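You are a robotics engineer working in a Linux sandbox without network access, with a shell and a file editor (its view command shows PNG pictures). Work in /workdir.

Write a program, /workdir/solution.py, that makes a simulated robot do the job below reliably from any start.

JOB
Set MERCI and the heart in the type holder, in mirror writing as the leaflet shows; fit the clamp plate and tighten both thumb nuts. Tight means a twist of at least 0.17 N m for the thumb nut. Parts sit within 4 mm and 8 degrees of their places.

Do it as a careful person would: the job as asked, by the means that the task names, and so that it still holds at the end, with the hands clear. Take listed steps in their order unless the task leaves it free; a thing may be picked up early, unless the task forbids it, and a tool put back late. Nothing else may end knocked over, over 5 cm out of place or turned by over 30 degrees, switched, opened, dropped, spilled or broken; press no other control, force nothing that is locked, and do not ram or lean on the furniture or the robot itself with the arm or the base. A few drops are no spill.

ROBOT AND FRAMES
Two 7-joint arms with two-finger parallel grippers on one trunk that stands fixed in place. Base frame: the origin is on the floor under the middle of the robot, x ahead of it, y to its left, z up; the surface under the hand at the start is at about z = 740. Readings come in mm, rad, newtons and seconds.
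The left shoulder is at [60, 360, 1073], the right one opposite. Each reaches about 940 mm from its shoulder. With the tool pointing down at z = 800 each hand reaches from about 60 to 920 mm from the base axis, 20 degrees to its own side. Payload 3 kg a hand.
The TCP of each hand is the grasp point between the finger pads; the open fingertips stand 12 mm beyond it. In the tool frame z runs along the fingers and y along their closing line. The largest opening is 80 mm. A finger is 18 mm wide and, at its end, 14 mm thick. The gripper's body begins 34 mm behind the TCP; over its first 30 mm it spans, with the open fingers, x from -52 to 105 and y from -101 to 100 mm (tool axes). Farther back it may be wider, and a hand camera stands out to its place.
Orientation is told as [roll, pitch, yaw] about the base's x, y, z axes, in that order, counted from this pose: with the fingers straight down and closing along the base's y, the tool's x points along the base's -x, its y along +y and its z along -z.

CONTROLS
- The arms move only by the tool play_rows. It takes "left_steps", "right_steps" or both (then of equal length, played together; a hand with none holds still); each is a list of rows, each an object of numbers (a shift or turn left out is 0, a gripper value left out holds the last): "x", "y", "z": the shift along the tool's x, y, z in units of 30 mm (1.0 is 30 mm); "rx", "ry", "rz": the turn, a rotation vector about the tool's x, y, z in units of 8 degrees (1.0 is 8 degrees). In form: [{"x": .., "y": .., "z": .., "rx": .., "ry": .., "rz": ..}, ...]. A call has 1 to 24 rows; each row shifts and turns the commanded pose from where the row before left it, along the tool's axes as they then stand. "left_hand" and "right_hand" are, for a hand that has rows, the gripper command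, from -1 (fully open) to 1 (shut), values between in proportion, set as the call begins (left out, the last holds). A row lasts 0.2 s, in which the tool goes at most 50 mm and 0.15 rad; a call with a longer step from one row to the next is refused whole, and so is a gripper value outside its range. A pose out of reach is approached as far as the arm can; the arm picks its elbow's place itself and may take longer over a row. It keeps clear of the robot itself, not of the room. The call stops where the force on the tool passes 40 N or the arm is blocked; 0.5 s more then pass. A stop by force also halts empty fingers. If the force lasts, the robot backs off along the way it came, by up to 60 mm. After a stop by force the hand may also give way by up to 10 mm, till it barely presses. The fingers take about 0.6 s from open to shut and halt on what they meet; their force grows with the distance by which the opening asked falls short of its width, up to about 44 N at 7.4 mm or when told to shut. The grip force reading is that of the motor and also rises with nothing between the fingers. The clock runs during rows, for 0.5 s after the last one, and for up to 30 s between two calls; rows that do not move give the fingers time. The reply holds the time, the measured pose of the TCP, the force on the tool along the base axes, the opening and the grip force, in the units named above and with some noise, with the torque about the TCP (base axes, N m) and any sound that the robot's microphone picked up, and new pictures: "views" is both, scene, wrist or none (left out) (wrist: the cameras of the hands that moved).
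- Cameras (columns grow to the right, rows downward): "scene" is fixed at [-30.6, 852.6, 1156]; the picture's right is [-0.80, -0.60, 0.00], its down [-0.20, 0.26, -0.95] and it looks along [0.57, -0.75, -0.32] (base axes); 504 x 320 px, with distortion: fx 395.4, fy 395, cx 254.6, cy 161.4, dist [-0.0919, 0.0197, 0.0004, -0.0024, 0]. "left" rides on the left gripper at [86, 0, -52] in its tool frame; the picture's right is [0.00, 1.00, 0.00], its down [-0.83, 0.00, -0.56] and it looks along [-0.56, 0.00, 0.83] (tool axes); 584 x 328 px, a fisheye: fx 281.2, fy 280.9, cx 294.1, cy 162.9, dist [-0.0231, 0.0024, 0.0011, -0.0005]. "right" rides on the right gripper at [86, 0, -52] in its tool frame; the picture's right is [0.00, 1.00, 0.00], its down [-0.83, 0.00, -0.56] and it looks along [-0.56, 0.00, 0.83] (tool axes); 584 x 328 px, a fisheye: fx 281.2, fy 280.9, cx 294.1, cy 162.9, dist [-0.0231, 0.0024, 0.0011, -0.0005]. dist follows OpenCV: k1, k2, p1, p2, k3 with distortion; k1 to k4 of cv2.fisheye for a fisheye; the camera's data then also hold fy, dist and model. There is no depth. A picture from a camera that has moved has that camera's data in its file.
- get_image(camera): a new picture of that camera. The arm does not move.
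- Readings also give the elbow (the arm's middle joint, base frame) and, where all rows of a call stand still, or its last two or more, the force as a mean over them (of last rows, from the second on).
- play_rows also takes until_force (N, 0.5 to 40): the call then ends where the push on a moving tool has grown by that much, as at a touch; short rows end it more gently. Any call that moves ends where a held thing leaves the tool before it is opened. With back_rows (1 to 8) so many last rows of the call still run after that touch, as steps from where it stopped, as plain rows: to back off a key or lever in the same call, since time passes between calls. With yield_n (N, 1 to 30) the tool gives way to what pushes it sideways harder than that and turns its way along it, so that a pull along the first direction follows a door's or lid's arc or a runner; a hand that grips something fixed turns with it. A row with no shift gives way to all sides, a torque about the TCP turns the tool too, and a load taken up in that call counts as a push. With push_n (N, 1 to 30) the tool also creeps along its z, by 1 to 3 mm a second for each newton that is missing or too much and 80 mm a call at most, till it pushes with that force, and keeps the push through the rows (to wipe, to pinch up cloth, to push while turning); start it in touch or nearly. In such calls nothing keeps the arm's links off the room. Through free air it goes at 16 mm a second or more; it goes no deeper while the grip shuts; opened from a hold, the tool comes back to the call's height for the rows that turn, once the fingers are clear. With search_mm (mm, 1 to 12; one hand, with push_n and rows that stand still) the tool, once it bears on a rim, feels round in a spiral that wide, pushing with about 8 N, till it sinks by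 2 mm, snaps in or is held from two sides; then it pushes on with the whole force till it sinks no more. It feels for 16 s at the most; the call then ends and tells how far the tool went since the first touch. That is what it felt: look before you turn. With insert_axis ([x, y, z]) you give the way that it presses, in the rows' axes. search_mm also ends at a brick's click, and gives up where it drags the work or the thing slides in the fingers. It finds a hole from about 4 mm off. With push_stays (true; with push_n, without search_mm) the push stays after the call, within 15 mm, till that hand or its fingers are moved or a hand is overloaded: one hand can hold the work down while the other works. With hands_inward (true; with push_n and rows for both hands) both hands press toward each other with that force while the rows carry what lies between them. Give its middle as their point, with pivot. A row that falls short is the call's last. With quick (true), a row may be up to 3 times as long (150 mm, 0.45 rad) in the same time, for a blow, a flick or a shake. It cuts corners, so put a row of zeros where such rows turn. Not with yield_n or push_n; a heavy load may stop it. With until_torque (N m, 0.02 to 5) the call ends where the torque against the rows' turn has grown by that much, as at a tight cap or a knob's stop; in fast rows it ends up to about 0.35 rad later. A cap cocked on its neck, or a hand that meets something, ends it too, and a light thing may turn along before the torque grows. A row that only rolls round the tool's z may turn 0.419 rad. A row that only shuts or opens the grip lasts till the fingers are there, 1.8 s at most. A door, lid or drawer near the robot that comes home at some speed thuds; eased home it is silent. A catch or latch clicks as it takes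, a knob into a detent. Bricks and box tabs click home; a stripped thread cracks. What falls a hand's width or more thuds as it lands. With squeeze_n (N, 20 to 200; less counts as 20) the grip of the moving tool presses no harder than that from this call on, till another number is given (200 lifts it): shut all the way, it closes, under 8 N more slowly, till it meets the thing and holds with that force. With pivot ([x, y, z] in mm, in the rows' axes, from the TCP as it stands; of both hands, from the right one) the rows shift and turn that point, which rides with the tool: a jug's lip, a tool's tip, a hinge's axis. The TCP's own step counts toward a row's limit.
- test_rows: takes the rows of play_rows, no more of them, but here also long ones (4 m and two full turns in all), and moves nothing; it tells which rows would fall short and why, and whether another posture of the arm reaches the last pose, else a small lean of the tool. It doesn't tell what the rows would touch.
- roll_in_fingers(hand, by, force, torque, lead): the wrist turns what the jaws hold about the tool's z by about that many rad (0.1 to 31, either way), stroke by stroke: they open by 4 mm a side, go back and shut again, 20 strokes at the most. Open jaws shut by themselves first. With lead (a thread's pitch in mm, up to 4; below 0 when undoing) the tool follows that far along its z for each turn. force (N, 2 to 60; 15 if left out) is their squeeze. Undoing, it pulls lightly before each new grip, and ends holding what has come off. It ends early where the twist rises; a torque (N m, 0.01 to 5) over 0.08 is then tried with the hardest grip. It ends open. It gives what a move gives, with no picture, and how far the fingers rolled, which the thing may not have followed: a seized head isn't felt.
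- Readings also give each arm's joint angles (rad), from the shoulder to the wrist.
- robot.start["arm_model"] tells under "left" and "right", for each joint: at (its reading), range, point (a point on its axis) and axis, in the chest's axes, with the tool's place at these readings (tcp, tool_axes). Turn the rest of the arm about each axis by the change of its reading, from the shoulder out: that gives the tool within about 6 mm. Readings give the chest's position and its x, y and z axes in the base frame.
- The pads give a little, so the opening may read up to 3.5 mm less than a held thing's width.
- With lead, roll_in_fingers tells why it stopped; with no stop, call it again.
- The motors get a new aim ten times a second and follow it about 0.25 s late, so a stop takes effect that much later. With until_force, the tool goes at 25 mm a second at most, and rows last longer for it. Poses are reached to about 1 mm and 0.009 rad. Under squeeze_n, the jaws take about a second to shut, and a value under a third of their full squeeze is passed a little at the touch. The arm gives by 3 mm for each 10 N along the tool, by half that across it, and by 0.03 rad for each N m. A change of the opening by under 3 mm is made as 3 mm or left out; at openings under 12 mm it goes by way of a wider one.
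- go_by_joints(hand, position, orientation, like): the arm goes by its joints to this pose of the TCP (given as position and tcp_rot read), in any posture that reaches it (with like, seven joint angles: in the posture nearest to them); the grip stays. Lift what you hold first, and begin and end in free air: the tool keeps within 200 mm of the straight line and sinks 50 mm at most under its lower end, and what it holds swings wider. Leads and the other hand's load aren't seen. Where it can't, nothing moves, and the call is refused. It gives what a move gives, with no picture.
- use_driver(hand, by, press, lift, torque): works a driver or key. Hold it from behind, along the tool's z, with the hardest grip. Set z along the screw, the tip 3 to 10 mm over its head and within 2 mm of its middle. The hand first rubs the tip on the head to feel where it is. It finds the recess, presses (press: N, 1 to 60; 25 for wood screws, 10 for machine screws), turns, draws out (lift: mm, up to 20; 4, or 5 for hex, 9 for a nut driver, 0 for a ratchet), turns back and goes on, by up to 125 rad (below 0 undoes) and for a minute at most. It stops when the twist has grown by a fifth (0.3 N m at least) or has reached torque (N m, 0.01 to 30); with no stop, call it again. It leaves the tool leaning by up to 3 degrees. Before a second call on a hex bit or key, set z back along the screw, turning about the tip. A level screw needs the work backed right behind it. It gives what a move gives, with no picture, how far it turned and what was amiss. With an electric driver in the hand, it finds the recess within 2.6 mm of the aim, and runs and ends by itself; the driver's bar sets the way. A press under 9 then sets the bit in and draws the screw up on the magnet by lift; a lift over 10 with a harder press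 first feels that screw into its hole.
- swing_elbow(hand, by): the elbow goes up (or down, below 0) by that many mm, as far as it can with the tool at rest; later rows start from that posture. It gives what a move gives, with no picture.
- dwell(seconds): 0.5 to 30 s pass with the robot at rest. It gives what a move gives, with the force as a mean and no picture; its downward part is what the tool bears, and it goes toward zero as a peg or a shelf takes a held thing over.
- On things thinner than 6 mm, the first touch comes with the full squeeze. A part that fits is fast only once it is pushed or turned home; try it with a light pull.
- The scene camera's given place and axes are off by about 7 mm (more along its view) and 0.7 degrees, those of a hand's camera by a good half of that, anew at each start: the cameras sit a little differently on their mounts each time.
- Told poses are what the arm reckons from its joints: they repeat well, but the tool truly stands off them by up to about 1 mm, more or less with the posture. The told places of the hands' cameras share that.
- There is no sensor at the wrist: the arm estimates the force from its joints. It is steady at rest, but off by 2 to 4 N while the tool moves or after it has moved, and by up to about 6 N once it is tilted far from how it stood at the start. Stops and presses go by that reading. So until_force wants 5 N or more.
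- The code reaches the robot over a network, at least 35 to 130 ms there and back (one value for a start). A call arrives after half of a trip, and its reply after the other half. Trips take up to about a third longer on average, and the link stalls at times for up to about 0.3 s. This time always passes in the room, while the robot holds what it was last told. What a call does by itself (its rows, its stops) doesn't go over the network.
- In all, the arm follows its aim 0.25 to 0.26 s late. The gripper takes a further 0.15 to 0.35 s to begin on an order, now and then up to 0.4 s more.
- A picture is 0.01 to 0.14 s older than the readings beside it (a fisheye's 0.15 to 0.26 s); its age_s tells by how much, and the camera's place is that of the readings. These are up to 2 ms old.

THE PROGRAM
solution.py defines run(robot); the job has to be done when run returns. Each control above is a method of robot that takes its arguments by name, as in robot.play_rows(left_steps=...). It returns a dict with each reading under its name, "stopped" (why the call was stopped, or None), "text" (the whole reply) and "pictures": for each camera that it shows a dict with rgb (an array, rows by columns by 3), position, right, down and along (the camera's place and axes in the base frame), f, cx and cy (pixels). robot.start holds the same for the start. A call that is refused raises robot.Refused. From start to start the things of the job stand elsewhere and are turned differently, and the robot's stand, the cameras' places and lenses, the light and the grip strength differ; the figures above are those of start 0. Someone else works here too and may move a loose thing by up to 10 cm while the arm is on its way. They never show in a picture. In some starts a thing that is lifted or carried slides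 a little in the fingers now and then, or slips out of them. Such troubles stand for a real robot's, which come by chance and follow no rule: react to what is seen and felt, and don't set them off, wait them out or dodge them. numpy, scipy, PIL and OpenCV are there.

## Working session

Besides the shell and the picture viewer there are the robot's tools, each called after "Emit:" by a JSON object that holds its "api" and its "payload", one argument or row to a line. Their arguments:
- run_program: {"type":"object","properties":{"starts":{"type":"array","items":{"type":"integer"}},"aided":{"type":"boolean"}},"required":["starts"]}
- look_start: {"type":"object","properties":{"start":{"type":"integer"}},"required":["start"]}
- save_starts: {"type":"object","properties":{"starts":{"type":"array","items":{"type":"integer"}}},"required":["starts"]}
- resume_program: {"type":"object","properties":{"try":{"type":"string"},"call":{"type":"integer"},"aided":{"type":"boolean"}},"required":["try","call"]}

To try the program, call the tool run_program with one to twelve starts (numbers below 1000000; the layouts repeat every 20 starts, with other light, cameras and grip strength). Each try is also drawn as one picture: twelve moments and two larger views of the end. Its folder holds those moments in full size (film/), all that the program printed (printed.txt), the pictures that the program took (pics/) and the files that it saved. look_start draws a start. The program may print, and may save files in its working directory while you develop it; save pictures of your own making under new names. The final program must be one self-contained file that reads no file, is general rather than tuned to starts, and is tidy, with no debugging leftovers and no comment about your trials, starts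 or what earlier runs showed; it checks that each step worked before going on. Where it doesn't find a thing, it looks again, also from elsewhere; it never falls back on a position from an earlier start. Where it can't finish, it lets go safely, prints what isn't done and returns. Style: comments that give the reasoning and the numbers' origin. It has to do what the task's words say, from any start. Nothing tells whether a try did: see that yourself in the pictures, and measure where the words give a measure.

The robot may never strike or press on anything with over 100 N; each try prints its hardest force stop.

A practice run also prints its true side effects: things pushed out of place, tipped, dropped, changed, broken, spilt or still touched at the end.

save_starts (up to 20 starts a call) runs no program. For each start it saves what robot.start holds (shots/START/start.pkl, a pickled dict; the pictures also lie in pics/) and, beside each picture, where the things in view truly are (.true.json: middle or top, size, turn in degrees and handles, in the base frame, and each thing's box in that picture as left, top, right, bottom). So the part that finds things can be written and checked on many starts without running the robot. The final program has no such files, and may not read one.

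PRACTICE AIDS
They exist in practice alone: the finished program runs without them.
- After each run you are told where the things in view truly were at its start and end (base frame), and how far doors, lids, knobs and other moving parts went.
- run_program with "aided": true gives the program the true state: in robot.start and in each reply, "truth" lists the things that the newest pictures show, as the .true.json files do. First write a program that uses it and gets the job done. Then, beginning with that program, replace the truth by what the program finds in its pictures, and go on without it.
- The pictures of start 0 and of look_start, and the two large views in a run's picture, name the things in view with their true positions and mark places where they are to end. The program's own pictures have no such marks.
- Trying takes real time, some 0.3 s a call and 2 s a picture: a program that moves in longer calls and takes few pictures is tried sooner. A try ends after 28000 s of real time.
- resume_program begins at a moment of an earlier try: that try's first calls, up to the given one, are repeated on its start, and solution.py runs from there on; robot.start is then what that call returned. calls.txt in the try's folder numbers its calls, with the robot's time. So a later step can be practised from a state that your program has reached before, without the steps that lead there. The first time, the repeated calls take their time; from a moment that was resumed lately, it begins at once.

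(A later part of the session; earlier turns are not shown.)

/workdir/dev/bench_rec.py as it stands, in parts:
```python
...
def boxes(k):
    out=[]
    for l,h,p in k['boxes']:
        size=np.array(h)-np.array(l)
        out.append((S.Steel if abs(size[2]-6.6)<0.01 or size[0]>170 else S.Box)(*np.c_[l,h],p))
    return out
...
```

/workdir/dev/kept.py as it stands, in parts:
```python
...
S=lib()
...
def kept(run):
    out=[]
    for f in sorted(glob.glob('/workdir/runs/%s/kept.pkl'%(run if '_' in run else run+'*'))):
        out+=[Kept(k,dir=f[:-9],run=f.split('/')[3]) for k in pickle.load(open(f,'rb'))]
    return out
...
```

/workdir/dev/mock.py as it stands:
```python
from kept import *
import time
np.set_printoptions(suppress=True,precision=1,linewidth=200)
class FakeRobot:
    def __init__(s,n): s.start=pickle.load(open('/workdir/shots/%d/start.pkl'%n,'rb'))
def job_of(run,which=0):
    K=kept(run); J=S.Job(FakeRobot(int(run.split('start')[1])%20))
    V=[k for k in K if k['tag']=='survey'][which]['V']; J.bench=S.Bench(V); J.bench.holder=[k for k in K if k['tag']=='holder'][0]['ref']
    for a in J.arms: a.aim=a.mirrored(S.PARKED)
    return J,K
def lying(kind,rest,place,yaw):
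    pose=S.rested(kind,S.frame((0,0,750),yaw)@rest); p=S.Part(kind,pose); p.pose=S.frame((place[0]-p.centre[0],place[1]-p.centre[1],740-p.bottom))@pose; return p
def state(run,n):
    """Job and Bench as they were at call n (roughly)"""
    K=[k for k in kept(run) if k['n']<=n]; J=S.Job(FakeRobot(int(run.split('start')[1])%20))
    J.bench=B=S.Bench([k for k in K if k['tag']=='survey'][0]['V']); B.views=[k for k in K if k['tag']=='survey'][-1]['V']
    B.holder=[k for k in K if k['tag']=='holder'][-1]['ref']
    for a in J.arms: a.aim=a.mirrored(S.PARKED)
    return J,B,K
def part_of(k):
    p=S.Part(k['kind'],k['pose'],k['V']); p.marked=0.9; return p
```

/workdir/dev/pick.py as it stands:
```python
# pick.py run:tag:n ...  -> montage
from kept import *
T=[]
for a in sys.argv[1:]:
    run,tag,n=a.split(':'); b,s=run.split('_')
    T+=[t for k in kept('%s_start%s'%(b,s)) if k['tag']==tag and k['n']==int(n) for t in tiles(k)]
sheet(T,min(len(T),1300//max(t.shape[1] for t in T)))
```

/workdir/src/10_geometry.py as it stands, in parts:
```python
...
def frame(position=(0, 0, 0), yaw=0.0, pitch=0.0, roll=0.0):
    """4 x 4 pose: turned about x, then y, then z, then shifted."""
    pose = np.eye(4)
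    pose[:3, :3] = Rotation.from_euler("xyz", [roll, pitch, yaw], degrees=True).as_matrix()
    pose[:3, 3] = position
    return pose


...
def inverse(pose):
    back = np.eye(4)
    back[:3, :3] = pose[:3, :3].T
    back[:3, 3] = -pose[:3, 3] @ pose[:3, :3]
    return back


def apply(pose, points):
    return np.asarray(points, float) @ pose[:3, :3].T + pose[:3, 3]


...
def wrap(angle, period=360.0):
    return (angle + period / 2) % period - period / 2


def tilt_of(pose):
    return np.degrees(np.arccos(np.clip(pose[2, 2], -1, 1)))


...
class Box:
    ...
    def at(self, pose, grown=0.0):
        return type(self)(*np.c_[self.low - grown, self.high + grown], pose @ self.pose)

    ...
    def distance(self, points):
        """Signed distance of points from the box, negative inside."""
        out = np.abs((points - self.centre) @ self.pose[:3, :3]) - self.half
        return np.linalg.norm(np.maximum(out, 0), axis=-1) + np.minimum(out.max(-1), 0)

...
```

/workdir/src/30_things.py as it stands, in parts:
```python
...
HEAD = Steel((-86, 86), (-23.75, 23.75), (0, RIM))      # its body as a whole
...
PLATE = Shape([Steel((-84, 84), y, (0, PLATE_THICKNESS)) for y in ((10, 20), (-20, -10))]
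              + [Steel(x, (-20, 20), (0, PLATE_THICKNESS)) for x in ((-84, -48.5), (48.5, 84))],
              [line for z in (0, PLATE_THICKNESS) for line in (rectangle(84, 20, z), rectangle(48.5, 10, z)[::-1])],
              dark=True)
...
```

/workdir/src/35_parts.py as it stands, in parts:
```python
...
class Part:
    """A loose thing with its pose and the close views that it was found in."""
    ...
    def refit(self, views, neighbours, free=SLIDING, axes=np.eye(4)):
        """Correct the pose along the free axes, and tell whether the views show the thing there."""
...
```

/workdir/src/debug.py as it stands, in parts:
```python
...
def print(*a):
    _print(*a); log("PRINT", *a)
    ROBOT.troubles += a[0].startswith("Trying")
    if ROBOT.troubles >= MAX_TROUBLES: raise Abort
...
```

Emit:
{"api": "run_program", "payload": {
  "starts": [80,81,82,83,84,85,87],
  "aided": true
}}

```text
start 80: the program ran to its end; ended at 1384 s after 805 calls; force stops 0; side effects: none; picture: runs/044_start80/film.png
truly, at the start (base frame, mm): type holder middle [425.0, 50.0, 757.0], turned 175.0 degrees; heart stamp middle [608.0, 388.0, 754.0], turned -32.0 degrees; letter i stamp middle [516.0, 157.0, 745.0], turned 161.0 degrees; letter c stamp middle [374.0, 367.0, 748.0], turned -144.0 degrees; letter r stamp middle [326.0, 371.0, 754.0], turned 9.0 degrees; letter e stamp middle [569.0, 151.0, 754.0], turned 7.0 degrees; letter m stamp middle [357.0, 241.0, 754.0], turned -110.0 degrees; clamp plate middle [399.0, -195.0, 756.0], turned -93.0 degrees; thumb nut middle [465.0, -220.0, 746.0], turned -122.0 degrees; thumb nut middle [560.0, 4.0, 746.0], turned -81.0 degrees; letter a stamp middle [424.0, 311.0, 760.0], turned -90.0 degrees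; letter l stamp middle [486.0, 259.0, 760.0], turned -90.0 degrees; type board middle [455.0, 285.0, 743.0], turned -90.0 degrees; leaflet middle [715.0, 33.0, 873.0], turned -85.0 degrees; clamp rest middle [369.0, -194.0, 747.0], turned -93.0 degrees; small flower middle [368.0, 593.0, 758.0], turned -56.0 degrees
truly, at the end (base frame, mm): type holder middle [425.0, 50.0, 757.0], turned 175.0 degrees; heart stamp middle [465.0, 98.0, 766.0], turned 175.0 degrees; letter i stamp middle [449.0, 99.0, 766.0], turned 175.0 degrees; letter c stamp middle [435.0, 100.0, 766.0], turned 175.0 degrees; letter r stamp middle [421.0, 102.0, 766.0], turned 175.0 degrees; letter e stamp middle [407.0, 102.0, 766.0], turned 175.0 degrees; letter m stamp middle [392.0, 104.0, 766.0], turned 175.0 degrees; clamp plate middle [430.0, 101.0, 762.0], turned -5.0 degrees; thumb nut middle [361.0, 106.0, 776.0], turned -127.0 degrees; thumb nut middle [497.0, 95.0, 776.0], turned -84.0 degrees; letter l stamp middle [486.0, 259.0, 760.0], turned -90.0 degrees; type board middle [455.0, 285.0, 743.0], turned -90.0 degrees; leaflet middle [715.0, 33.0, 873.0], turned -85.0 degrees; letter a stamp middle [424.0, 311.0, 760.0], turned -90.0 degrees; clamp rest middle [369.0, -194.0, 747.0], turned -93.0 degrees; keychain bar middle [465.0, -770.0, 814.0], turned -90.0 degrees
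Trying to fit the clamp plate: the plate is not where it was.
Trying to fit the clamp plate: injected drop.
Trying to fit the clamp plate: the plate had to be moved.
Trying to fit the clamp plate: injected drop.
Trying to fit the clamp plate: the clamp plate was not found.
Trying to set the stamp M: the fingers met something on their way to the plate.
Trying to set the stamp M: the clamp plate was not found.
Trying to set the stamp M: the clamp plate was not found.
Trying to set the stamp M: the plate had to be moved.
ABORTED

start 81: the program ran to its end; ended at 1156 s after 717 calls; force stops 0; side effects: none; picture: runs/044_start81/film.png
truly, at the start (base frame, mm): type holder middle [544.0, -11.0, 757.0], turned 10.0 degrees; heart stamp middle [465.0, 426.0, 754.0], turned -38.0 degrees; letter i stamp middle [383.0, 284.0, 754.0], turned -177.0 degrees; letter c stamp middle [352.0, 106.0, 754.0], turned 37.0 degrees; letter r stamp middle [714.0, 151.0, 754.0], turned -150.0 degrees; letter e stamp middle [400.0, 152.0, 754.0], turned -31.0 degrees; letter m stamp middle [687.0, 282.0, 754.0], turned 74.0 degrees; clamp plate middle [595.0, -258.0, 756.0], turned -77.0 degrees; thumb nut middle [408.0, -134.0, 746.0], turned -173.0 degrees; thumb nut middle [408.0, -244.0, 746.0], turned -163.0 degrees; letter a stamp middle [474.0, 261.0, 760.0], turned -90.0 degrees; leaflet middle [785.0, -104.0, 873.0], turned -82.0 degrees; clamp rest middle [566.0, -265.0, 747.0], turned -77.0 degrees; type board middle [505.0, 235.0, 743.0], turned -90.0 degrees; letter l stamp middle [536.0, 209.0, 760.0], turned -90.0 degrees; small flower middle [418.0, 543.0, 758.0], turned -56.0 degrees
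truly, at the end (base frame, mm): type holder middle [546.0, -11.0, 757.0], turned 10.0 degrees; heart stamp middle [520.0, -67.0, 766.0], turned 9.0 degrees; letter i stamp middle [536.0, -64.0, 766.0], turned -170.0 degrees; letter c stamp middle [549.0, -61.0, 766.0], turned 10.0 degrees; letter r stamp middle [564.0, -59.0, 766.0], turned 10.0 degrees; letter e stamp middle [577.0, -56.0, 766.0], turned 10.0 degrees; letter m stamp middle [592.0, -53.0, 766.0], turned 10.0 degrees; clamp plate middle [562.0, -71.0, 776.0], turned 16.0 degrees; thumb nut middle [408.0, -134.0, 746.0], turned -173.0 degrees; thumb nut middle [408.0, -244.0, 746.0], turned -163.0 degrees; small flower middle [417.0, 675.0, 758.0], turned -90.0 degrees; small flower middle [417.0, 609.0, 758.0], turned -73.0 degrees; new bead middle [478.0, -691.0, 757.0], turned -90.0 degrees; end knob middle [478.0, -637.0, 755.0], turned -90.0 degrees; small flower middle [484.0, 642.0, 758.0], turned -39.0 degrees; small flower middle [418.0, 543.0, 758.0], turned -56.0 degrees
Trying to set the stamp M: the M has slid in the fingers.
Trying to set the stamp M: the left arm was stopped in row 11 (left hand): the held thing left the tool; the commanded pose is now the measured one.
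Trying to fit the clamp plate: injected drop.
Trying to fit the clamp plate: the clamp plate was not found.
Trying to set the stamp M: the plate is not where it was.
Trying to set the stamp M: the clamp plate was not found.
Trying to set the stamp M: the clamp plate was not found.
Trying to set the stamp M: the clamp plate was not found.
Trying to set the stamp M: the plate is not where it was.
Trying to set the stamp M: the clamp plate was not found.
Trying to set the stamp M: the plate is not where it was.
Not done: set the stamp M; set the stamp E; set the stamp R; set the stamp C; set the stamp I; set the stamp heart; fit the clamp plate; put thumb nut 1 on its stud; put thumb nut 2 on its stud; tighten thumb nut 1; tighten thumb nut 2.

start 82: the program ran to its end; ended at 902 s after 572 calls; force stops 0; side effects: none; picture: runs/044_start82/film.png
truly, at the start (base frame, mm): type holder middle [589.0, -143.0, 757.0], turned -173.0 degrees; heart stamp middle [467.0, 122.0, 754.0], turned -144.0 degrees; letter i stamp middle [649.0, 94.0, 760.0], turned 76.0 degrees; letter c stamp middle [658.0, 11.0, 760.0], turned -149.0 degrees; letter r stamp middle [498.0, 52.0, 754.0], turned 101.0 degrees; letter e stamp middle [719.0, 6.0, 754.0], turned 48.0 degrees; letter m stamp middle [594.0, 264.0, 754.0], turned 9.0 degrees; clamp plate middle [596.0, -409.0, 756.0], turned -73.0 degrees; thumb nut middle [743.0, -392.0, 746.0], turned 124.0 degrees; thumb nut middle [658.0, -272.0, 746.0], turned -179.0 degrees; letter a stamp middle [574.0, 111.0, 760.0], turned -90.0 degrees; clamp rest middle [568.0, -418.0, 747.0], turned -73.0 degrees; type board middle [605.0, 85.0, 743.0], turned -90.0 degrees; letter l stamp middle [636.0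, 59.0, 760.0], turned -90.0 degrees; small flower middle [518.0, 393.0, 758.0], turned -56.0 degrees; leaflet middle [885.0, -103.0, 873.0], turned -100.0 degrees
truly, at the end (base frame, mm): type holder middle [587.0, -143.0, 757.0], turned -173.0 degrees; heart stamp middle [616.0, -88.0, 766.0], turned -172.0 degrees; letter i stamp middle [600.0, -90.0, 766.0], turned 8.0 degrees; letter c stamp middle [587.0, -92.0, 766.0], turned -173.0 degrees; letter r stamp middle [572.0, -94.0, 766.0], turned -173.0 degrees; letter e stamp middle [559.0, -95.0, 766.0], turned -173.0 degrees; letter m stamp middle [543.0, -97.0, 766.0], turned -173.0 degrees; clamp plate middle [588.0, -124.0, 760.0], turned 5.0 degrees; thumb nut middle [743.0, -392.0, 746.0], turned 124.0 degrees; thumb nut middle [658.0, -272.0, 746.0], turned -179.0 degrees; small flower middle [517.0, 525.0, 758.0], turned -90.0 degrees; small bead middle [578.0, -679.0, 754.0], turned -90.0 degrees; small bead middle [578.0, -733.0, 754.0], turned -90.0 degrees
Trying to fit the clamp plate: injected drop.
Trying to fit the clamp plate: the plate is not where it was.
Trying to fit the clamp plate: the plate is not where it was.
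Trying to fit the clamp plate: the plate is not where it was.
Trying to fit the clamp plate: the plate is not where it was.
Trying to fit the clamp plate: the plate is not where it was.
Trying to fit the clamp plate: the plate is not where it was.
Trying to fit the clamp plate: the plate is not where it was.
Trying to fit the clamp plate: the plate is not where it was.
Trying to fit the clamp plate: the plate is not where it was.
Not done: fit the clamp plate; put thumb nut 1 on its stud; put thumb nut 2 on its stud; tighten thumb nut 1; tighten thumb nut 2.

start 83: the program ran to its end; ended at 1009 s after 592 calls; force stops 0; side effects: none; picture: runs/044_start83/film.png
truly, at the start (base frame, mm): type holder middle [477.0, -137.0, 757.0], turned -95.0 degrees; heart stamp middle [259.0, 64.0, 754.0], turned 110.0 degrees; letter i stamp middle [492.0, 75.0, 754.0], turned 69.0 degrees; letter c stamp middle [498.0, 34.0, 754.0], turned 109.0 degrees; letter r stamp middle [420.0, 146.0, 760.0], turned 124.0 degrees; letter e stamp middle [413.0, 264.0, 754.0], turned 143.0 degrees; letter m stamp middle [524.0, 154.0, 754.0], turned 59.0 degrees; clamp plate middle [443.0, -375.0, 756.0], turned -62.0 degrees; thumb nut middle [353.0, -39.0, 746.0], turned 102.0 degrees; thumb nut middle [289.0, -84.0, 746.0], turned -166.0 degrees; letter a stamp middle [360.0, 136.0, 760.0], turned -90.0 degrees; letter l stamp middle [423.0, 84.0, 760.0], turned -90.0 degrees; leaflet middle [688.0, -85.0, 873.0], turned -94.0 degrees; type board middle [391.0, 110.0, 743.0], turned -90.0 degrees; clamp rest middle [417.0, -389.0, 747.0], turned -62.0 degrees; small flower middle [317.0, 443.0, 758.0], turned -56.0 degrees
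truly, at the end (base frame, mm): type holder middle [477.0, -138.0, 757.0], turned -94.0 degrees; heart stamp middle [429.0, -97.0, 766.0], turned -94.0 degrees; letter i stamp middle [428.0, -115.0, 766.0], turned 86.0 degrees; letter c stamp middle [427.0, -128.0, 766.0], turned -94.0 degrees; letter r stamp middle [426.0, -143.0, 766.0], turned -94.0 degrees; letter e stamp middle [425.0, -156.0, 766.0], turned -94.0 degrees; letter m stamp middle [424.0, -172.0, 766.0], turned -94.0 degrees; clamp plate middle [459.0, -127.0, 760.0], turned 83.0 degrees; thumb nut middle [353.0, -39.0, 746.0], turned 102.0 degrees; thumb nut middle [289.0, -84.0, 746.0], turned -166.0 degrees; small bead middle [378.0, -683.0, 754.0], turned -90.0 degrees; small bead middle [378.0, -629.0, 754.0], turned -90.0 degrees; end knob middle [378.0, -737.0, 755.0], turned -90.0 degrees; small flower middle [317.0, 575.0, 758.0], turned -90.0 degrees; small bead middle [432.0, -683.0, 754.0], turned -90.0 degrees; cracked bead middle [432.0, -737.0, 757.0], turned -90.0 degrees
Trying to fit the clamp plate: injected drop.
Trying to fit the clamp plate: the plate is not where it was.
Trying to fit the clamp plate: the plate is not where it was.
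Trying to fit the clamp plate: the plate is not where it was.
Trying to fit the clamp plate: the plate is not where it was.
Trying to fit the clamp plate: the plate is not where it was.
Trying to fit the clamp plate: the plate is not where it was.
Trying to fit the clamp plate: the plate is not where it was.
Trying to fit the clamp plate: the plate is not where it was.
Trying to fit the clamp plate: the plate is not where it was.
Not done: fit the clamp plate; put thumb nut 1 on its stud; put thumb nut 2 on its stud; tighten thumb nut 1; tighten thumb nut 2.

start 84: the program ran to its end; ended at 1152 s after 686 calls; force stops 0; side effects: none; picture: runs/044_start84/film.png
truly, at the start (base frame, mm): type holder middle [463.0, 32.0, 757.0], turned -92.0 degrees; heart stamp middle [563.0, 159.0, 754.0], turned -125.0 degrees; letter i stamp middle [338.0, 53.0, 754.0], turned -115.0 degrees; letter c stamp middle [325.0, 255.0, 754.0], turned 89.0 degrees; letter r stamp middle [319.0, 191.0, 754.0], turned 171.0 degrees; letter e stamp middle [340.0, 10.0, 754.0], turned 136.0 degrees; letter m stamp middle [357.0, 432.0, 754.0], turned -18.0 degrees; clamp plate middle [386.0, -217.0, 756.0], turned -92.0 degrees; thumb nut middle [301.0, -133.0, 751.0], turned -47.0 degrees; thumb nut middle [495.0, -157.0, 746.0], turned -166.0 degrees; leaflet middle [752.0, -21.0, 873.0], turned -96.0 degrees; clamp rest middle [356.0, -217.0, 747.0], turned -92.0 degrees; letter l stamp middle [486.0, 259.0, 760.0], turned -90.0 degrees; letter a stamp middle [424.0, 311.0, 760.0], turned -90.0 degrees; type board middle [455.0, 285.0, 743.0], turned -90.0 degrees; small flower middle [434.0, 627.0, 758.0], turned -22.0 degrees
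truly, at the end (base frame, mm): type holder middle [463.0, 30.0, 757.0], turned -92.0 degrees; heart stamp middle [414.0, 67.0, 766.0], turned -91.0 degrees; letter i stamp middle [413.0, 50.0, 766.0], turned -91.0 degrees; letter c stamp middle [413.0, 37.0, 766.0], turned -92.0 degrees; letter r stamp middle [412.0, 22.0, 766.0], turned -92.0 degrees; letter e stamp middle [412.0, 9.0, 766.0], turned -92.0 degrees; letter m stamp middle [411.0, -7.0, 766.0], turned -92.0 degrees; clamp plate middle [377.0, 42.0, 754.0], turned -92.0 degrees; thumb nut middle [301.0, -133.0, 751.0], turned -47.0 degrees; thumb nut middle [495.0, -157.0, 746.0], turned -166.0 degrees; small flower middle [367.0, 659.0, 758.0], turned -73.0 degrees; small flower middle [367.0, 725.0, 758.0], turned -90.0 degrees; keychain bar middle [465.0, -770.0, 814.0], turned -90.0 degrees; small flower middle [367.0, 593.0, 758.0], turned -56.0 degrees; new bead middle [428.0, -641.0, 757.0], turned -90.0 degrees; small flower middle [434.0, 692.0, 758.0], turned -39.0 degrees
Trying to set the stamp I: the I does not sit right.
Trying to fit the clamp plate: injected drop.
Trying to fit the clamp plate: no hand can take the plate.
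Trying to fit the clamp plate: no hand can take the plate.
Trying to fit the clamp plate: no hand can take the plate.
Trying to set the stamp E: no hand can take the plate.
Trying to fit the clamp plate: no hand can take the plate.
Trying to fit the clamp plate: no hand can take the plate.
Trying to set the stamp E: no hand can take the plate.
Trying to fit the clamp plate: no hand can take the plate.
Trying to fit the clamp plate: no hand can take the plate.
Trying to fit the clamp plate: no hand can take the plate.
Trying to fit the clamp plate: no hand can take the plate.
Not done: fit the clamp plate; put thumb nut 1 on its stud; put thumb nut 2 on its stud; tighten thumb nut 1; tighten thumb nut 2.

start 85: the program ran to its end; ended at 1033 s after 656 calls; force stops 0; side effects: none; picture: runs/044_start85/film.png
truly, at the start (base frame, mm): type holder middle [637.0, -139.0, 757.0], turned -3.0 degrees; heart stamp middle [603.0, 193.0, 760.0], turned -64.0 degrees; letter i stamp middle [618.0, 246.0, 754.0], turned 142.0 degrees; letter c stamp middle [790.0, 149.0, 754.0], turned 145.0 degrees; letter r stamp middle [511.0, -88.0, 754.0], turned 77.0 degrees; letter e stamp middle [654.0, 3.0, 757.0], turned -107.0 degrees; letter m stamp middle [480.0, 188.0, 754.0], turned -56.0 degrees; clamp plate middle [706.0, -389.0, 756.0], turned -105.0 degrees; thumb nut middle [544.0, -260.0, 746.0], turned 38.0 degrees; thumb nut middle [621.0, -449.0, 751.0], turned -80.0 degrees; clamp rest middle [677.0, -382.0, 747.0], turned -105.0 degrees; small flower middle [584.0, 427.0, 758.0], turned -22.0 degrees; small flower middle [517.0, 393.0, 758.0], turned -56.0 degrees; letter a stamp middle [551.0, 115.0, 760.0], turned -91.0 degrees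; letter l stamp middle [613.0, 62.0, 760.0], turned -91.0 degrees; type board middle [582.0, 88.0, 743.0], turned -91.0 degrees
truly, at the end (base frame, mm): type holder middle [639.0, -139.0, 757.0], turned -3.0 degrees; heart stamp middle [600.0, -188.0, 766.0], turned -3.0 degrees; letter i stamp middle [617.0, -189.0, 766.0], turned 177.0 degrees; letter c stamp middle [631.0, -190.0, 766.0], turned -3.0 degrees; letter r stamp middle [645.0, -190.0, 766.0], turned -3.0 degrees; letter e stamp middle [659.0, -190.0, 766.0], turned -3.0 degrees; letter m stamp middle [674.0, -192.0, 766.0], turned -3.0 degrees; clamp plate middle [638.0, -160.0, 761.0], turned 178.0 degrees; thumb nut middle [544.0, -260.0, 746.0], turned 38.0 degrees; thumb nut middle [621.0, -449.0, 751.0], turned -80.0 degrees; small flower middle [517.0, 525.0, 758.0], turned -90.0 degrees; small bead middle [578.0, -679.0, 754.0], turned -90.0 degrees; small bead middle [578.0, -733.0, 754.0], turned -90.0 degrees
Trying to fit the clamp plate: injected drop.
Trying to fit the clamp plate: the clamp plate was not found.
Trying to fit the clamp plate: the clamp plate was not found.
Trying to fit the clamp plate: the clamp plate was not found.
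Trying to fit the clamp plate: the clamp plate was not found.
Trying to fit the clamp plate: the clamp plate was not found.
Trying to fit the clamp plate: the clamp plate was not found.
Trying to fit the clamp plate: the clamp plate was not found.
Trying to fit the clamp plate: the clamp plate was not found.
Trying to fit the clamp plate: the clamp plate was not found.
Not done: fit the clamp plate; put thumb nut 1 on its stud; put thumb nut 2 on its stud; tighten thumb nut 1; tighten thumb nut 2.

start 87: the program ran to its end; ended at 1508 s after 804 calls; force stops 0; side effects: none; picture: runs/044_start87/film.png
truly, at the start (base frame, mm): type holder middle [316.0, -73.0, 757.0], turned -86.0 degrees; heart stamp middle [517.0, 184.0, 754.0], turned 6.0 degrees; letter i stamp middle [441.0, 305.0, 745.0], turned 141.0 degrees; letter c stamp middle [465.0, 55.0, 754.0], turned 103.0 degrees; letter r stamp middle [481.0, -115.0, 754.0], turned 81.0 degrees; letter e stamp middle [276.0, 131.0, 760.0], turned -140.0 degrees; letter m stamp middle [492.0, 123.0, 754.0], turned -63.0 degrees; clamp plate middle [372.0, -304.0, 756.0], turned -69.0 degrees; thumb nut middle [524.0, -258.0, 746.0], turned -52.0 degrees; thumb nut middle [286.0, -348.0, 750.0], turned 100.0 degrees; leaflet middle [686.0, -111.0, 873.0], turned -94.0 degrees; twine reel middle [810.0, 300.0, 770.0], turned -20.0 degrees; twine reel middle [820.0, 420.0, 770.0], turned -60.0 degrees; clamp rest middle [344.0, -315.0, 747.0], turned -69.0 degrees; letter l stamp middle [365.0, 189.0, 760.0], turned -101.0 degrees; twine reel middle [820.0, -470.0, 770.0], turned 20.0 degrees
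truly, at the end (base frame, mm): type holder middle [317.0, -76.0, 757.0], turned -85.0 degrees; heart stamp middle [264.0, -44.0, 766.0], turned -85.0 degrees; letter i stamp middle [265.0, -60.0, 766.0], turned -85.0 degrees; letter c stamp middle [266.0, -74.0, 766.0], turned -85.0 degrees; letter r stamp middle [268.0, -89.0, 766.0], turned -85.0 degrees; letter e stamp middle [269.0, -102.0, 766.0], turned -85.0 degrees; letter m stamp middle [269.0, -118.0, 766.0], turned -85.0 degrees; clamp plate middle [228.0, -76.0, 753.0], turned 95.0 degrees; thumb nut middle [524.0, -258.0, 746.0], turned -52.0 degrees; thumb nut middle [286.0, -348.0, 750.0], turned 100.0 degrees; end knob middle [378.0, -687.0, 755.0], turned -90.0 degrees; small bead middle [378.0, -633.0, 754.0], turned -90.0 degrees; new bead middle [378.0, -741.0, 757.0], turned -90.0 degrees; cracked bead middle [432.0, -687.0, 757.0], turned -90.0 degrees; small bead middle [378.0, -579.0, 754.0], turned -90.0 degrees; small bead middle [432.0, -633.0, 754.0], turned -90.0 degrees
Trying to set the stamp M: not all stamps and nuts were found.
Trying to fit the clamp plate: injected drop.
Trying to fit the clamp plate: no hand can take the plate.
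Trying to fit the clamp plate: no hand can take the plate.
Trying to fit the clamp plate: no hand can take the plate.
Trying to fit the clamp plate: no hand can take the plate.
Trying to fit the clamp plate: no hand can take the plate.
Trying to fit the clamp plate: no hand can take the plate.
Trying to fit the clamp plate: no hand can take the plate.
Trying to fit the clamp plate: no hand can take the plate.
Trying to fit the clamp plate: no hand can take the plate.
Not done: fit the clamp plate; put thumb nut 1 on its stud; put thumb nut 2 on its stud; tighten thumb nut 1; tighten thumb nut 2.
```

```bash
cd /workdir/dev && cat > t80.py <<'EOF'
from mock import *
T_=[]
for s in (80,81,82,83,84,85,87):
    K=kept('044_start%d'%s); last=None; shown=0
    for k in K:
        if k['tag']=='holder': H=k['ref']
        if k['tag'] not in('plate','last') or k['kind']!='plate' or not k['views'] or k['n']<100: continue
        T=[t for v in k['views'] for t in v['truth'] or [] if 'clamp plate' in t['name']]
        if not T or T[0]['tilt']<1: continue
        t=T[0]; key=tuple(t['centre'])
        if key!=last: shown=0; last=key; print(s,'TRUE in holder frame',S.apply(S.inverse(H),t['centre']),'yaw',round(S.wrap(t['yaw']-np.degrees(np.arctan2(H[1,0],H[0,0])),180)),'tilt',t['tilt'],t['foot_top_z'])
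        shown+=1
        p=S.Part('plate',k['pose'])
        if shown<=4: print('     ',k['tag'],k['n'],'ref',k['ref'][:3,3]-t['centre'],'fit',p.centre-t['centre'],'tilt %.0f'%S.tilt_of(p.pose))
EOF
python3 t80.py; grep -h -E "last look plate|[0-9] plate " ../runs/044_start82/log.txt | sed -n 3,6p | cut -c1-150;  grep -h -E "last look plate|[0-9] plate " ../runs/044_start83/log.txt | sed -n 3,6p | cut -c1-150; grep -h -E "last look plate|[0-9] plate " ../runs/044_start85/log.txt | sed -n 3,6p | cut -c1-150;  grep -h -E "last look plate|[0-9] plate " ../runs/044_start81/log.txt | sed -n 3,10p | cut -c1-150
```

```text
80 TRUE in holder frame [ 7.7  9.7 36. ] yaw -6 tilt 46 [759.0, 792.0]
      plate 370 ref [  3.   7. -22.] fit [ 0.1 -1.1 -1.3] tilt 47
      last 373 ref [ 0.5  0.7 -3. ] fit [-0.4 -0.5 -0.8] tilt 47
80 TRUE in holder frame [ 0.8  6.1 36. ] yaw -1 tilt 46 [759.0, 792.0]
      plate 474 ref [  2.   7. -22.] fit [  2.    7.  -19.5] tilt 0
      plate 479 ref [  -7. -635.  -22.] fit [  -5.  -636.2  -10.8] tilt 7
      plate 483 ref [  5.   4. -36.] fit [  5.    4.  -33.5] tilt 0
      plate 488 ref [  -4. -641.  -36.] fit [  -6.2 -639.8  -21.7] tilt 13
81 TRUE in holder frame [  4.5 -11.1  36. ] yaw 5 tilt 46 [759.0, 792.0]
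      plate 363 ref [  0.   9. -22.] fit [ 10.4   6.8 -11.7] tilt 6
      plate 367 ref [  0.   6. -36.] fit [  0.    6.  -33.5] tilt 0
      plate 371 ref [-15.  15.   5.] fit [-7.6 20.  -4.2] tilt 44
      plate 408 ref [ -3.   9. -22.] fit [ 10.3   7.  -10.8] tilt 6
82 TRUE in holder frame [-3.  31.4 20. ] yaw -3 tilt 12 [753.0, 767.0]
      plate 240 ref [-2.  2. -6.] fit [0.5 0.5 0.3] tilt 12
      last 243 ref [ 0.5  1.1 -2.1] fit [0.2 0.1 0.3] tilt 12
      plate 281 ref [-2.  2. -6.] fit [ 0.6  0.5 -0.7] tilt 12
      last 284 ref [ 0.5  1.  -3.1] fit [ 1.5  0.8 -0.7] tilt 12
83 TRUE in holder frame [-9.4 31.1 20. ] yaw -3 tilt 12 [753.0, 768.0]
      plate 256 ref [-2. -1. -6.] fit [-0.3  0.5 -0.6] tilt 13
      last 259 ref [-0.8  0.5 -3. ] fit [ 0.2  0.6 -0.7] tilt 13
      plate 297 ref [-2. -1. -6.] fit [-0.4  0.2  0. ] tilt 13
      last 300 ref [-1.   0.2 -2.4] fit [ 0.6  0.6 -0.2] tilt 13
84 TRUE in holder frame [-10.2 -34.2  14. ] yaw 0 tilt 37 [740.0, 768.0]
      plate 296 ref [ -1.   1. -14.] fit [-1.  -0.4 -1. ] tilt 37
      plate 334 ref [ -1.  -2. -14.] fit [-0.9 -0.3 -0.8] tilt 37
      plate 372 ref [ -1.  -2. -14.] fit [-1.  -0.2 -0.7] tilt 37
      plate 410 ref [ -1.   1. -14.] fit [-1.3  0.1 -0.2] tilt 37
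85 TRUE in holder frame [ 1.1 29.9 21. ] yaw 1 tilt 13 [754.0, 768.0]
      plate 281 ref [-1. -1. -7.] fit [-0.6 -0.  -0.8] tilt 12
      plate 285 ref [  8.  -1. -21.] fit [-1.3  0.4  0.6] tilt 5
      plate 289 ref [-22.  -4.  20.] fit [-11.1   0.8  17.4] tilt 25
      plate 327 ref [-1. -4. -7.] fit [-0.8  0.1 -0.4] tilt 13
87 TRUE in holder frame [ -7.  -38.5  13. ] yaw 0 tilt 33 [740.0, 766.0]
      plate 373 ref [ -2.  -1. -13.] fit [ 0.1 -0.1 -1.6] tilt 34
      plate 417 ref [ -2.  -1. -13.] fit [ 0.1 -0.1 -1.6] tilt 34
      plate 470 ref [  1.  -1. -13.] fit [ 0.  -0.1 -1.6] tilt 34
      plate 523 ref [  1.  -4. -13.] fit [ 0.  -0.2 -1.5] tilt 34
 240   385 plate 0.83 [586.0 -122.0 754.0] [588.5 -123.5 760.3] 12.07
 243   393 last look plate False 0.53 0.00 0.00 [0.4 0.4 -0.0 -0.0 0.0 0.4]
 281   450 plate 0.85 [586.0 -122.0 754.0] [588.6 -123.5 759.3] 11.87
 284   457 last look plate False 0.47 0.00 0.00 [-0.9 -0.2 -0.0 -0.0 0.0 0.2]
 256   448 plate 0.89 [457.0 -128.0 754.0] [458.7 -126.5 759.4] 12.98
 259   458 last look plate False 0.37 0.00 0.00 [-0.2 0.4 0.0 0.0 0.0 -0.3]
 297   516 plate 0.90 [457.0 -128.0 754.0] [458.6 -126.8 760.0] 12.88
 300   526 last look plate False 0.42 0.00 0.00 [-0.6 1.0 -0.0 0.0 -0.0 -0.3]
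 281   487 plate 0.59 [637.0 -161.0 754.0] [637.4 -160.0 760.2] 12.16
 285   493 plate 0.41 [646.0 -161.0 740.0] [636.7 -159.6 761.6] 5.39
 289   498 plate 0.29 [616.0 -164.0 781.0] [626.9 -159.2 778.4] 25.33
 327   556 plate 0.56 [637.0 -164.0 754.0] [637.2 -159.9 760.6] 12.55
 363   629 plate 0.49 [562.0 -62.0 754.0] [572.4 -64.2 764.3] 6.13
 367   634 plate None [562.0 -65.0 740.0] None None
 371   639 plate 0.41 [547.0 -56.0 781.0] [554.4 -51.0 771.8] 43.59
 408   693 plate 0.47 [559.0 -62.0 754.0] [572.3 -64.0 765.2] 6.17
 412   699 plate None [565.0 -68.0 740.0] None None
 416   706 plate 0.31 [469.0 -587.0 754.0] [469.6 -587.6 747.2] 14.71
 420   713 plate 0.69 [553.0 -77.0 781.0] [561.4 -71.4 773.5] 46.58
 423   719 last look plate False 0.55 0.00 0.00 [0.8 1.4 -0.0 0.0 0.0 -0.0]
```

```bash
cd /workdir/dev && python3 pick.py 044_82:last:243 044_83:last:259 044_85:plate:281 044_81:last:423 044_84:plate:296; grep -h "plan plate" ../runs/044_start8[123]/log.txt | awk 'NR==2||NR==6||NR==16' | cut -c1-200; cat ../src/25_fit.py | sed -n 1,125p
```

```text
 420   713 plan plate {'cramped': True} right [559.6 -65.0 791.5 16.1 0.1 26.6] [399.0 43.2 762.3 30.0 0.0 0.0] [0.0 17.7 10.0]
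 240   385 plan plate {'cramped': True} right [560.4 -143.1 768.0 5.4 0.9 12.0] [724.0 -524.0 753.0 0.0 0.0 0.0] [30.0 15.0 13.0]
 256   448 plan plate {'cramped': True} right [479.4 -98.9 766.0 82.7 0.5 13.0] [646.0 -446.0 753.0 90.0 0.0 0.0] [-30.0 15.0 13.0]


# ----------------------------------------------------------------------------- fitting shapes to pictures

def rectangle(half_x, half_y, z):
    """Corners, anticlockwise from above."""
    return [(x * half_x, y * half_y, z) for x, y in ((-1, -1), (1, -1), (1, 1), (-1, 1), (-1, -1))]


def circle(radius, z, x=0.0):
    angles = np.linspace(0, 2 * np.pi, 17)
    return np.c_[x + radius * np.cos(angles), radius * np.sin(angles), np.full(17, z)]


class Shape:
    """A rigid thing: the boxes that it fills and the lines on it that show as edges.

    With dark, the thing is black and lies to the left of each line as the camera sees it. Its outline is
    that of the hulls: convex bodies given by their corners, the boxes unless told otherwise.
    """

    def __init__(self, boxes, lines=(), spacing=3.0, dark=False, hulls=None):
        self.boxes, self.dark = boxes, dark
        self.hulls = np.array(hulls or [box.corners() for box in boxes])
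        points, tangents = [], []
        for line in lines:
            line = np.array(line, float)
            for a, b in zip(line, line[1:]):
                count = max(1, round(np.linalg.norm(b - a) / spacing))
                points += [a + (b - a) * (i + 0.5) / count for i in range(count)]
                tangents += [unit(b - a)] * count
        self.points, self.tangents = np.array(points), np.array(tangents)

    @cached_property
    def middle(self):
        return (self.hulls.min((0, 1)) + self.hulls.max((0, 1))) / 2

    def at(self, pose, grown=0.0):
        return [box.at(pose, grown) for box in self.boxes]

    def moved(self, pose):
        """Its boxes and edges in another frame."""
        other = copy.copy(self)
        other.boxes = self.at(pose)
        other.points, other.tangents = apply(pose, self.points), self.tangents @ pose[:3, :3].T
        return other


class Edges:
    """The edges found in one view near those of a shape, and how they would move with it and with the camera."""

    def __init__(self, shape, pose, view, reach, hiding=(), on_hand=False):
        world = apply(pose, shape.points)
        seen = view.eye.shows(view.project(world)) if on_hand else view.sees(world, hiding)
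        if shape.dark:
            # Between two black faces no edge shows, so the thing must not lie behind the edge either.
            for box in shape.at(pose, -0.2):
                seen &= ~box.hides(view.origin, 2 * world - view.origin)
        self.count = int(seen.sum())
        to_camera = inverse(view.camera) @ pose
        local, turn = shape.points[seen], to_camera[:3, :3]
        points = apply(to_camera, local)
        pixels = view.eye.pixels(points)
        slopes = (view.eye.pixels(points[:, None] + 0.01 * np.eye(3)) - pixels[:, None]) / 0.01
        along = unit(np.einsum("nk,nkd->nd", shape.tangents[seen] @ turn.T, slopes))
        right = np.c_[-along[:, 1], along[:, 0]]
        pull = np.einsum("nkd,nd->nk", slopes, right)
        self.by_pose = np.c_[pull @ turn, np.cross(local, pull @ turn)]
        self.by_mount = -np.c_[pull, np.cross(points, pull)]
        self.offsets, self.weights = np.zeros(self.count), np.zeros(self.count)
        if self.count:
            self.search(view, pixels, along, right, reach, shape.dark)

    def search(self, view, pixels, along, right, reach, dark):
        steps = np.arange(-reach - 1.5, reach + 1.6, 0.5)
        across = pixels[:, None] + steps[:, None] * right[:, None]
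        tones = np.mean([sample(view.tones, across + side * along[:, None]) for side in (-1, 0, 1)], 0)
        change = tones[:, 4:] - tones[:, :-4]
        strength = np.maximum(change[..., 0], 0) if dark else np.linalg.norm(change, axis=-1)
        before, middle, after = strength[:, :-2], strength[:, 1:-1], strength[:, 2:]
        steps = steps[3:-3]
        crests = middle * (middle > before) * (middle >= after)
        # Of two edges the nearer one wins, unless the other is far stronger.
        rows, best = np.arange(self.count), np.argmax(np.sqrt(crests) * (1 - 0.5 * (steps / reach) ** 2), 1)
        before, middle, after = before[rows, best], middle[rows, best], after[rows, best]
        self.offsets = steps[best] + 0.25 * np.clip((after - before) / (2 * middle - before - after + 1e-9), -1, 1)
        self.weights = ramp(crests[rows, best], 0.03, 0.15)

    def robust(self, scale):
        return self.weights / (1 + (self.offsets / scale) ** 2) ** 2


def solve(terms, deviation, leeway):
    """One Gauss-Newton step for (rows, edges, scale) terms, drawn to a prior of the given leeway."""
    normal, side = np.diag(1 / leeway ** 2), -deviation / leeway ** 2
    for rows, edges, scale in terms:
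        # Neighbouring edge points err together, so each counts as if it were a whole pixel off.
        weighted = rows.T * edges.robust(scale)
        normal, side = normal + weighted @ rows, side + weighted @ edges.offsets
    return np.linalg.solve(normal, side)


def step_between(a, b):
    step = inverse(a) @ b
    return np.r_[step[:3, 3], Rotation.from_matrix(step[:3, :3]).as_rotvec()]


# How far a pose may move along and about its own axes (mm, rad).
ON_LEVEL = np.array([20, 20, 1e-3, 1e-5, 1e-5, 0.3])
ANYHOW = np.array([10, 10, 10, 0.3, 0.3, 0.3])


def agreement(found):
    """The share of a shape's edge points at which an edge shows."""
    agreeing = sum(np.sum((edges.weights > 0.3) & (np.abs(edges.offsets) < 1.3)) for edges in found)
    return agreeing / max(20, sum(edges.count for edges in found))


def align(shapes, pose, views, leeway, reaches=(4, 3, 2, 2), others=()):
    """Move some shapes together till their edges lie on those in the views. Also tells what share of them does."""
    first = pose
    for reach in reaches:
        for _ in range(2):
            hiding = list(others) + [box for shape in shapes for box in shape.at(pose, -0.2)]
            found = [Edges(shape, pose, view, reach, hiding) for shape in shapes for view in views]
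```

View /workdir/pics/m1.png

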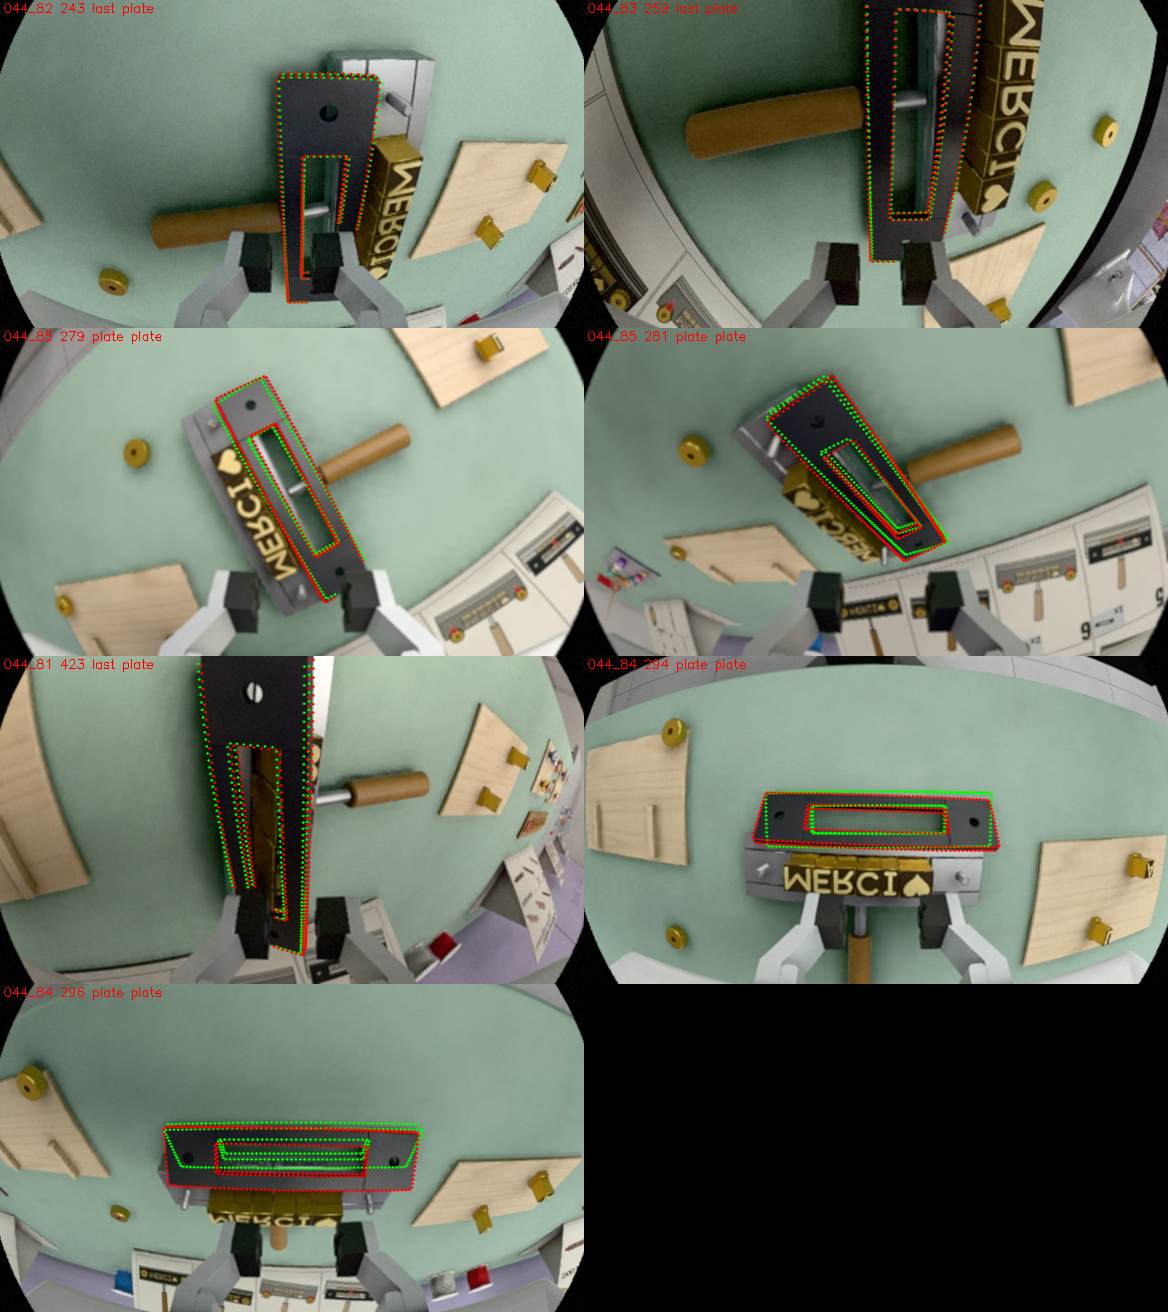

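```bash
cd /workdir/dev && cat > t81.py <<'EOF'
from bench_rec import *
import itertools
part=int(sys.argv[1]); i=0
for run in ['044_start%d'%s for s in (80,81,82,83,84,85,87)]+['042_start77','042_start75','043_start75']:
    K=kept(run); n=0
    for k in K:
        if k['tag']=='holder': H=k['ref']
        if k['tag']!='plate' or not k['views'] or k['n']<100: continue
        if np.hypot(*(k['ref'][:2,3]-H[:2,3]))>70: continue
        T=[t for v in k['views'] for t in v['truth'] or [] if 'clamp plate' in t['name']]
        n+=1
        if n>(6 if run[-2:] in('80','81','77','85') else 1): break
        i+=1
        if i%2!=part: continue
        t=T[0]; V=k['V']; nb=boxes(k); R=[]; t0=time.time()
        for z,y,roll in itertools.product((10,24,38),(0,-10,10),(0,-40,40)):
            pose=k['ref'].copy(); pose[2,3]=740+z
            p=S.Part('plate',pose@S.frame((0,y,0),roll=roll),V)
            p.refit(V,nb); p.refit(V,nb,S.ALL)
            sunk=-S.HEAD.at(H).distance(S.apply(p.pose,S.PLATE.points)).min()
            if max(sunk,740-p.bottom)<4:
                R.append((np.linalg.norm(p.centre-t['centre'])<3.5 and abs(S.tilt_of(p.pose)-t['tilt'])<5,p.likeness,(z,y,roll),p))
        good=[r for r in R if r[0]]; bad=[r for r in R if not r[0]]
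        b=max(bad,key=lambda r:r[1]) if bad else None
        print(run,k['n'],'tilt',t['tilt'],'right %d: %.2f'%(len(good),max([r[1] for r in good]+[0])),'wrong',b and ('%.2f'%b[1],b[3].centre-t['centre'],round(S.tilt_of(b[3].pose))),'%.1fs'%(time.time()-t0))
EOF
(OMP_NUM_THREADS=1 python3 t81.py 0 > /tmp/a0 & OMP_NUM_THREADS=1 python3 t81.py 1 > /tmp/a1; wait); sort /tmp/a0 /tmp/a1
```

```text
042_start75 316 tilt 0 right 0: 0.00 wrong ('0.53', array([42.7,  0.7, 19.5]), 9) 2.6s
042_start77 256 tilt 46 right 1: 0.71 wrong ('0.46', array([0.5, 2. , 3.5]), 40) 2.0s
042_start77 260 tilt 46 right 3: 0.69 wrong ('0.48', array([ 1.7, -1.4, -4.6]), 38) 1.9s
042_start77 264 tilt 46 right 4: 0.71 wrong ('0.55', array([3.2, 0.9, 2.8]), 1) 2.0s
042_start77 307 tilt 46 right 1: 0.66 wrong ('0.48', array([3.5, 0.2, 3. ]), 6) 1.9s
042_start77 311 tilt 46 right 1: 0.81 wrong ('0.48', array([ 1.7, -0.8, -4.5]), 36) 1.9s
042_start77 315 tilt 46 right 7: 0.70 wrong ('0.56', array([3.2, 0.7, 2.5]), 2) 1.9s
043_start75 263 tilt 0 right 3: 0.95 wrong ('0.69', array([-0.8,  0.6,  4.5]), 18) 2.7s
044_start80 370 tilt 46 right 6: 0.82 wrong ('0.69', array([  6. ,   2.6, -14.2]), 4) 2.2s
044_start80 474 tilt 46 right 3: 0.78 wrong ('0.48', array([-1.2,  2.4, -1.2]), 40) 2.0s
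044_start80 483 tilt 46 right 6: 0.76 wrong ('0.40', array([3.5, 4.2, 7. ]), 44) 2.1s
044_start80 525 tilt 46 right 3: 0.79 wrong ('0.48', array([3.2, 2.3, 6.5]), 43) 2.0s
044_start80 529 tilt 46 right 2: 0.61 wrong ('0.45', array([3.3, 2.4, 7.5]), 44) 2.1s
044_start80 538 tilt 46 right 9: 0.80 wrong ('0.44', array([-1.3,  3. , -2.1]), 38) 2.0s
044_start81 363 tilt 46 right 2: 0.58 wrong ('0.41', array([ 1.9,  5.1, -9.3]), 9) 2.0s
044_start81 367 tilt 46 right 0: 0.00 wrong ('0.43', array([ -2.6,   5.5, -10.1]), 8) 1.9s
044_start81 371 tilt 46 right 0: 0.00 wrong ('0.44', array([-8.8, -0.6, -4.2]), 39) 2.0s
044_start81 408 tilt 46 right 1: 0.55 wrong ('0.53', array([ -1.7,   5.3, -13.2]), 10) 1.9s
044_start81 412 tilt 46 right 1: 0.60 wrong ('0.51', array([-3.8, -0.8, -1.7]), 46) 2.0s
044_start81 420 tilt 46 right 8: 0.70 wrong ('0.56', array([ -9.5,   1.8, -17.3]), 0) 1.9s
044_start82 240 tilt 12 right 14: 0.84 wrong ('0.45', array([-2.3,  1.6,  9.3]), 22) 2.8s
044_start83 256 tilt 12 right 12: 0.89 wrong ('0.43', array([-1.5, -5.8, 13.5]), 26) 2.7s
044_start84 296 tilt 37 right 5: 0.81 wrong ('0.47', array([-0.5,  0.7, 15.7]), 38) 2.7s
044_start85 281 tilt 13 right 7: 0.60 wrong ('0.35', array([-2.2, -2.2, -5.8]), 34) 2.6s
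044_start85 285 tilt 13 right 1: 0.50 wrong ('0.46', array([-1.2,  0.5,  0.7]), 5) 2.8s
044_start85 289 tilt 13 right 2: 0.55 wrong ('0.50', array([-4.3,  0.6,  1.5]), 15) 2.7s
044_start85 327 tilt 13 right 6: 0.57 wrong ('0.35', array([-1.8,  8.2, 10.1]), 59) 2.8s
044_start85 331 tilt 13 right 2: 0.50 wrong ('0.49', array([-1.1,  0.3,  0.2]), 8) 2.7s
044_start85 335 tilt 13 right 7: 0.55 wrong ('0.47', array([ -3.1,   2.2, -10.9]), 33) 2.9s
044_start87 373 tilt 33 right 3: 0.87 wrong ('0.45', array([-4.3,  6.7, 14.7]), 11) 2.7s
```

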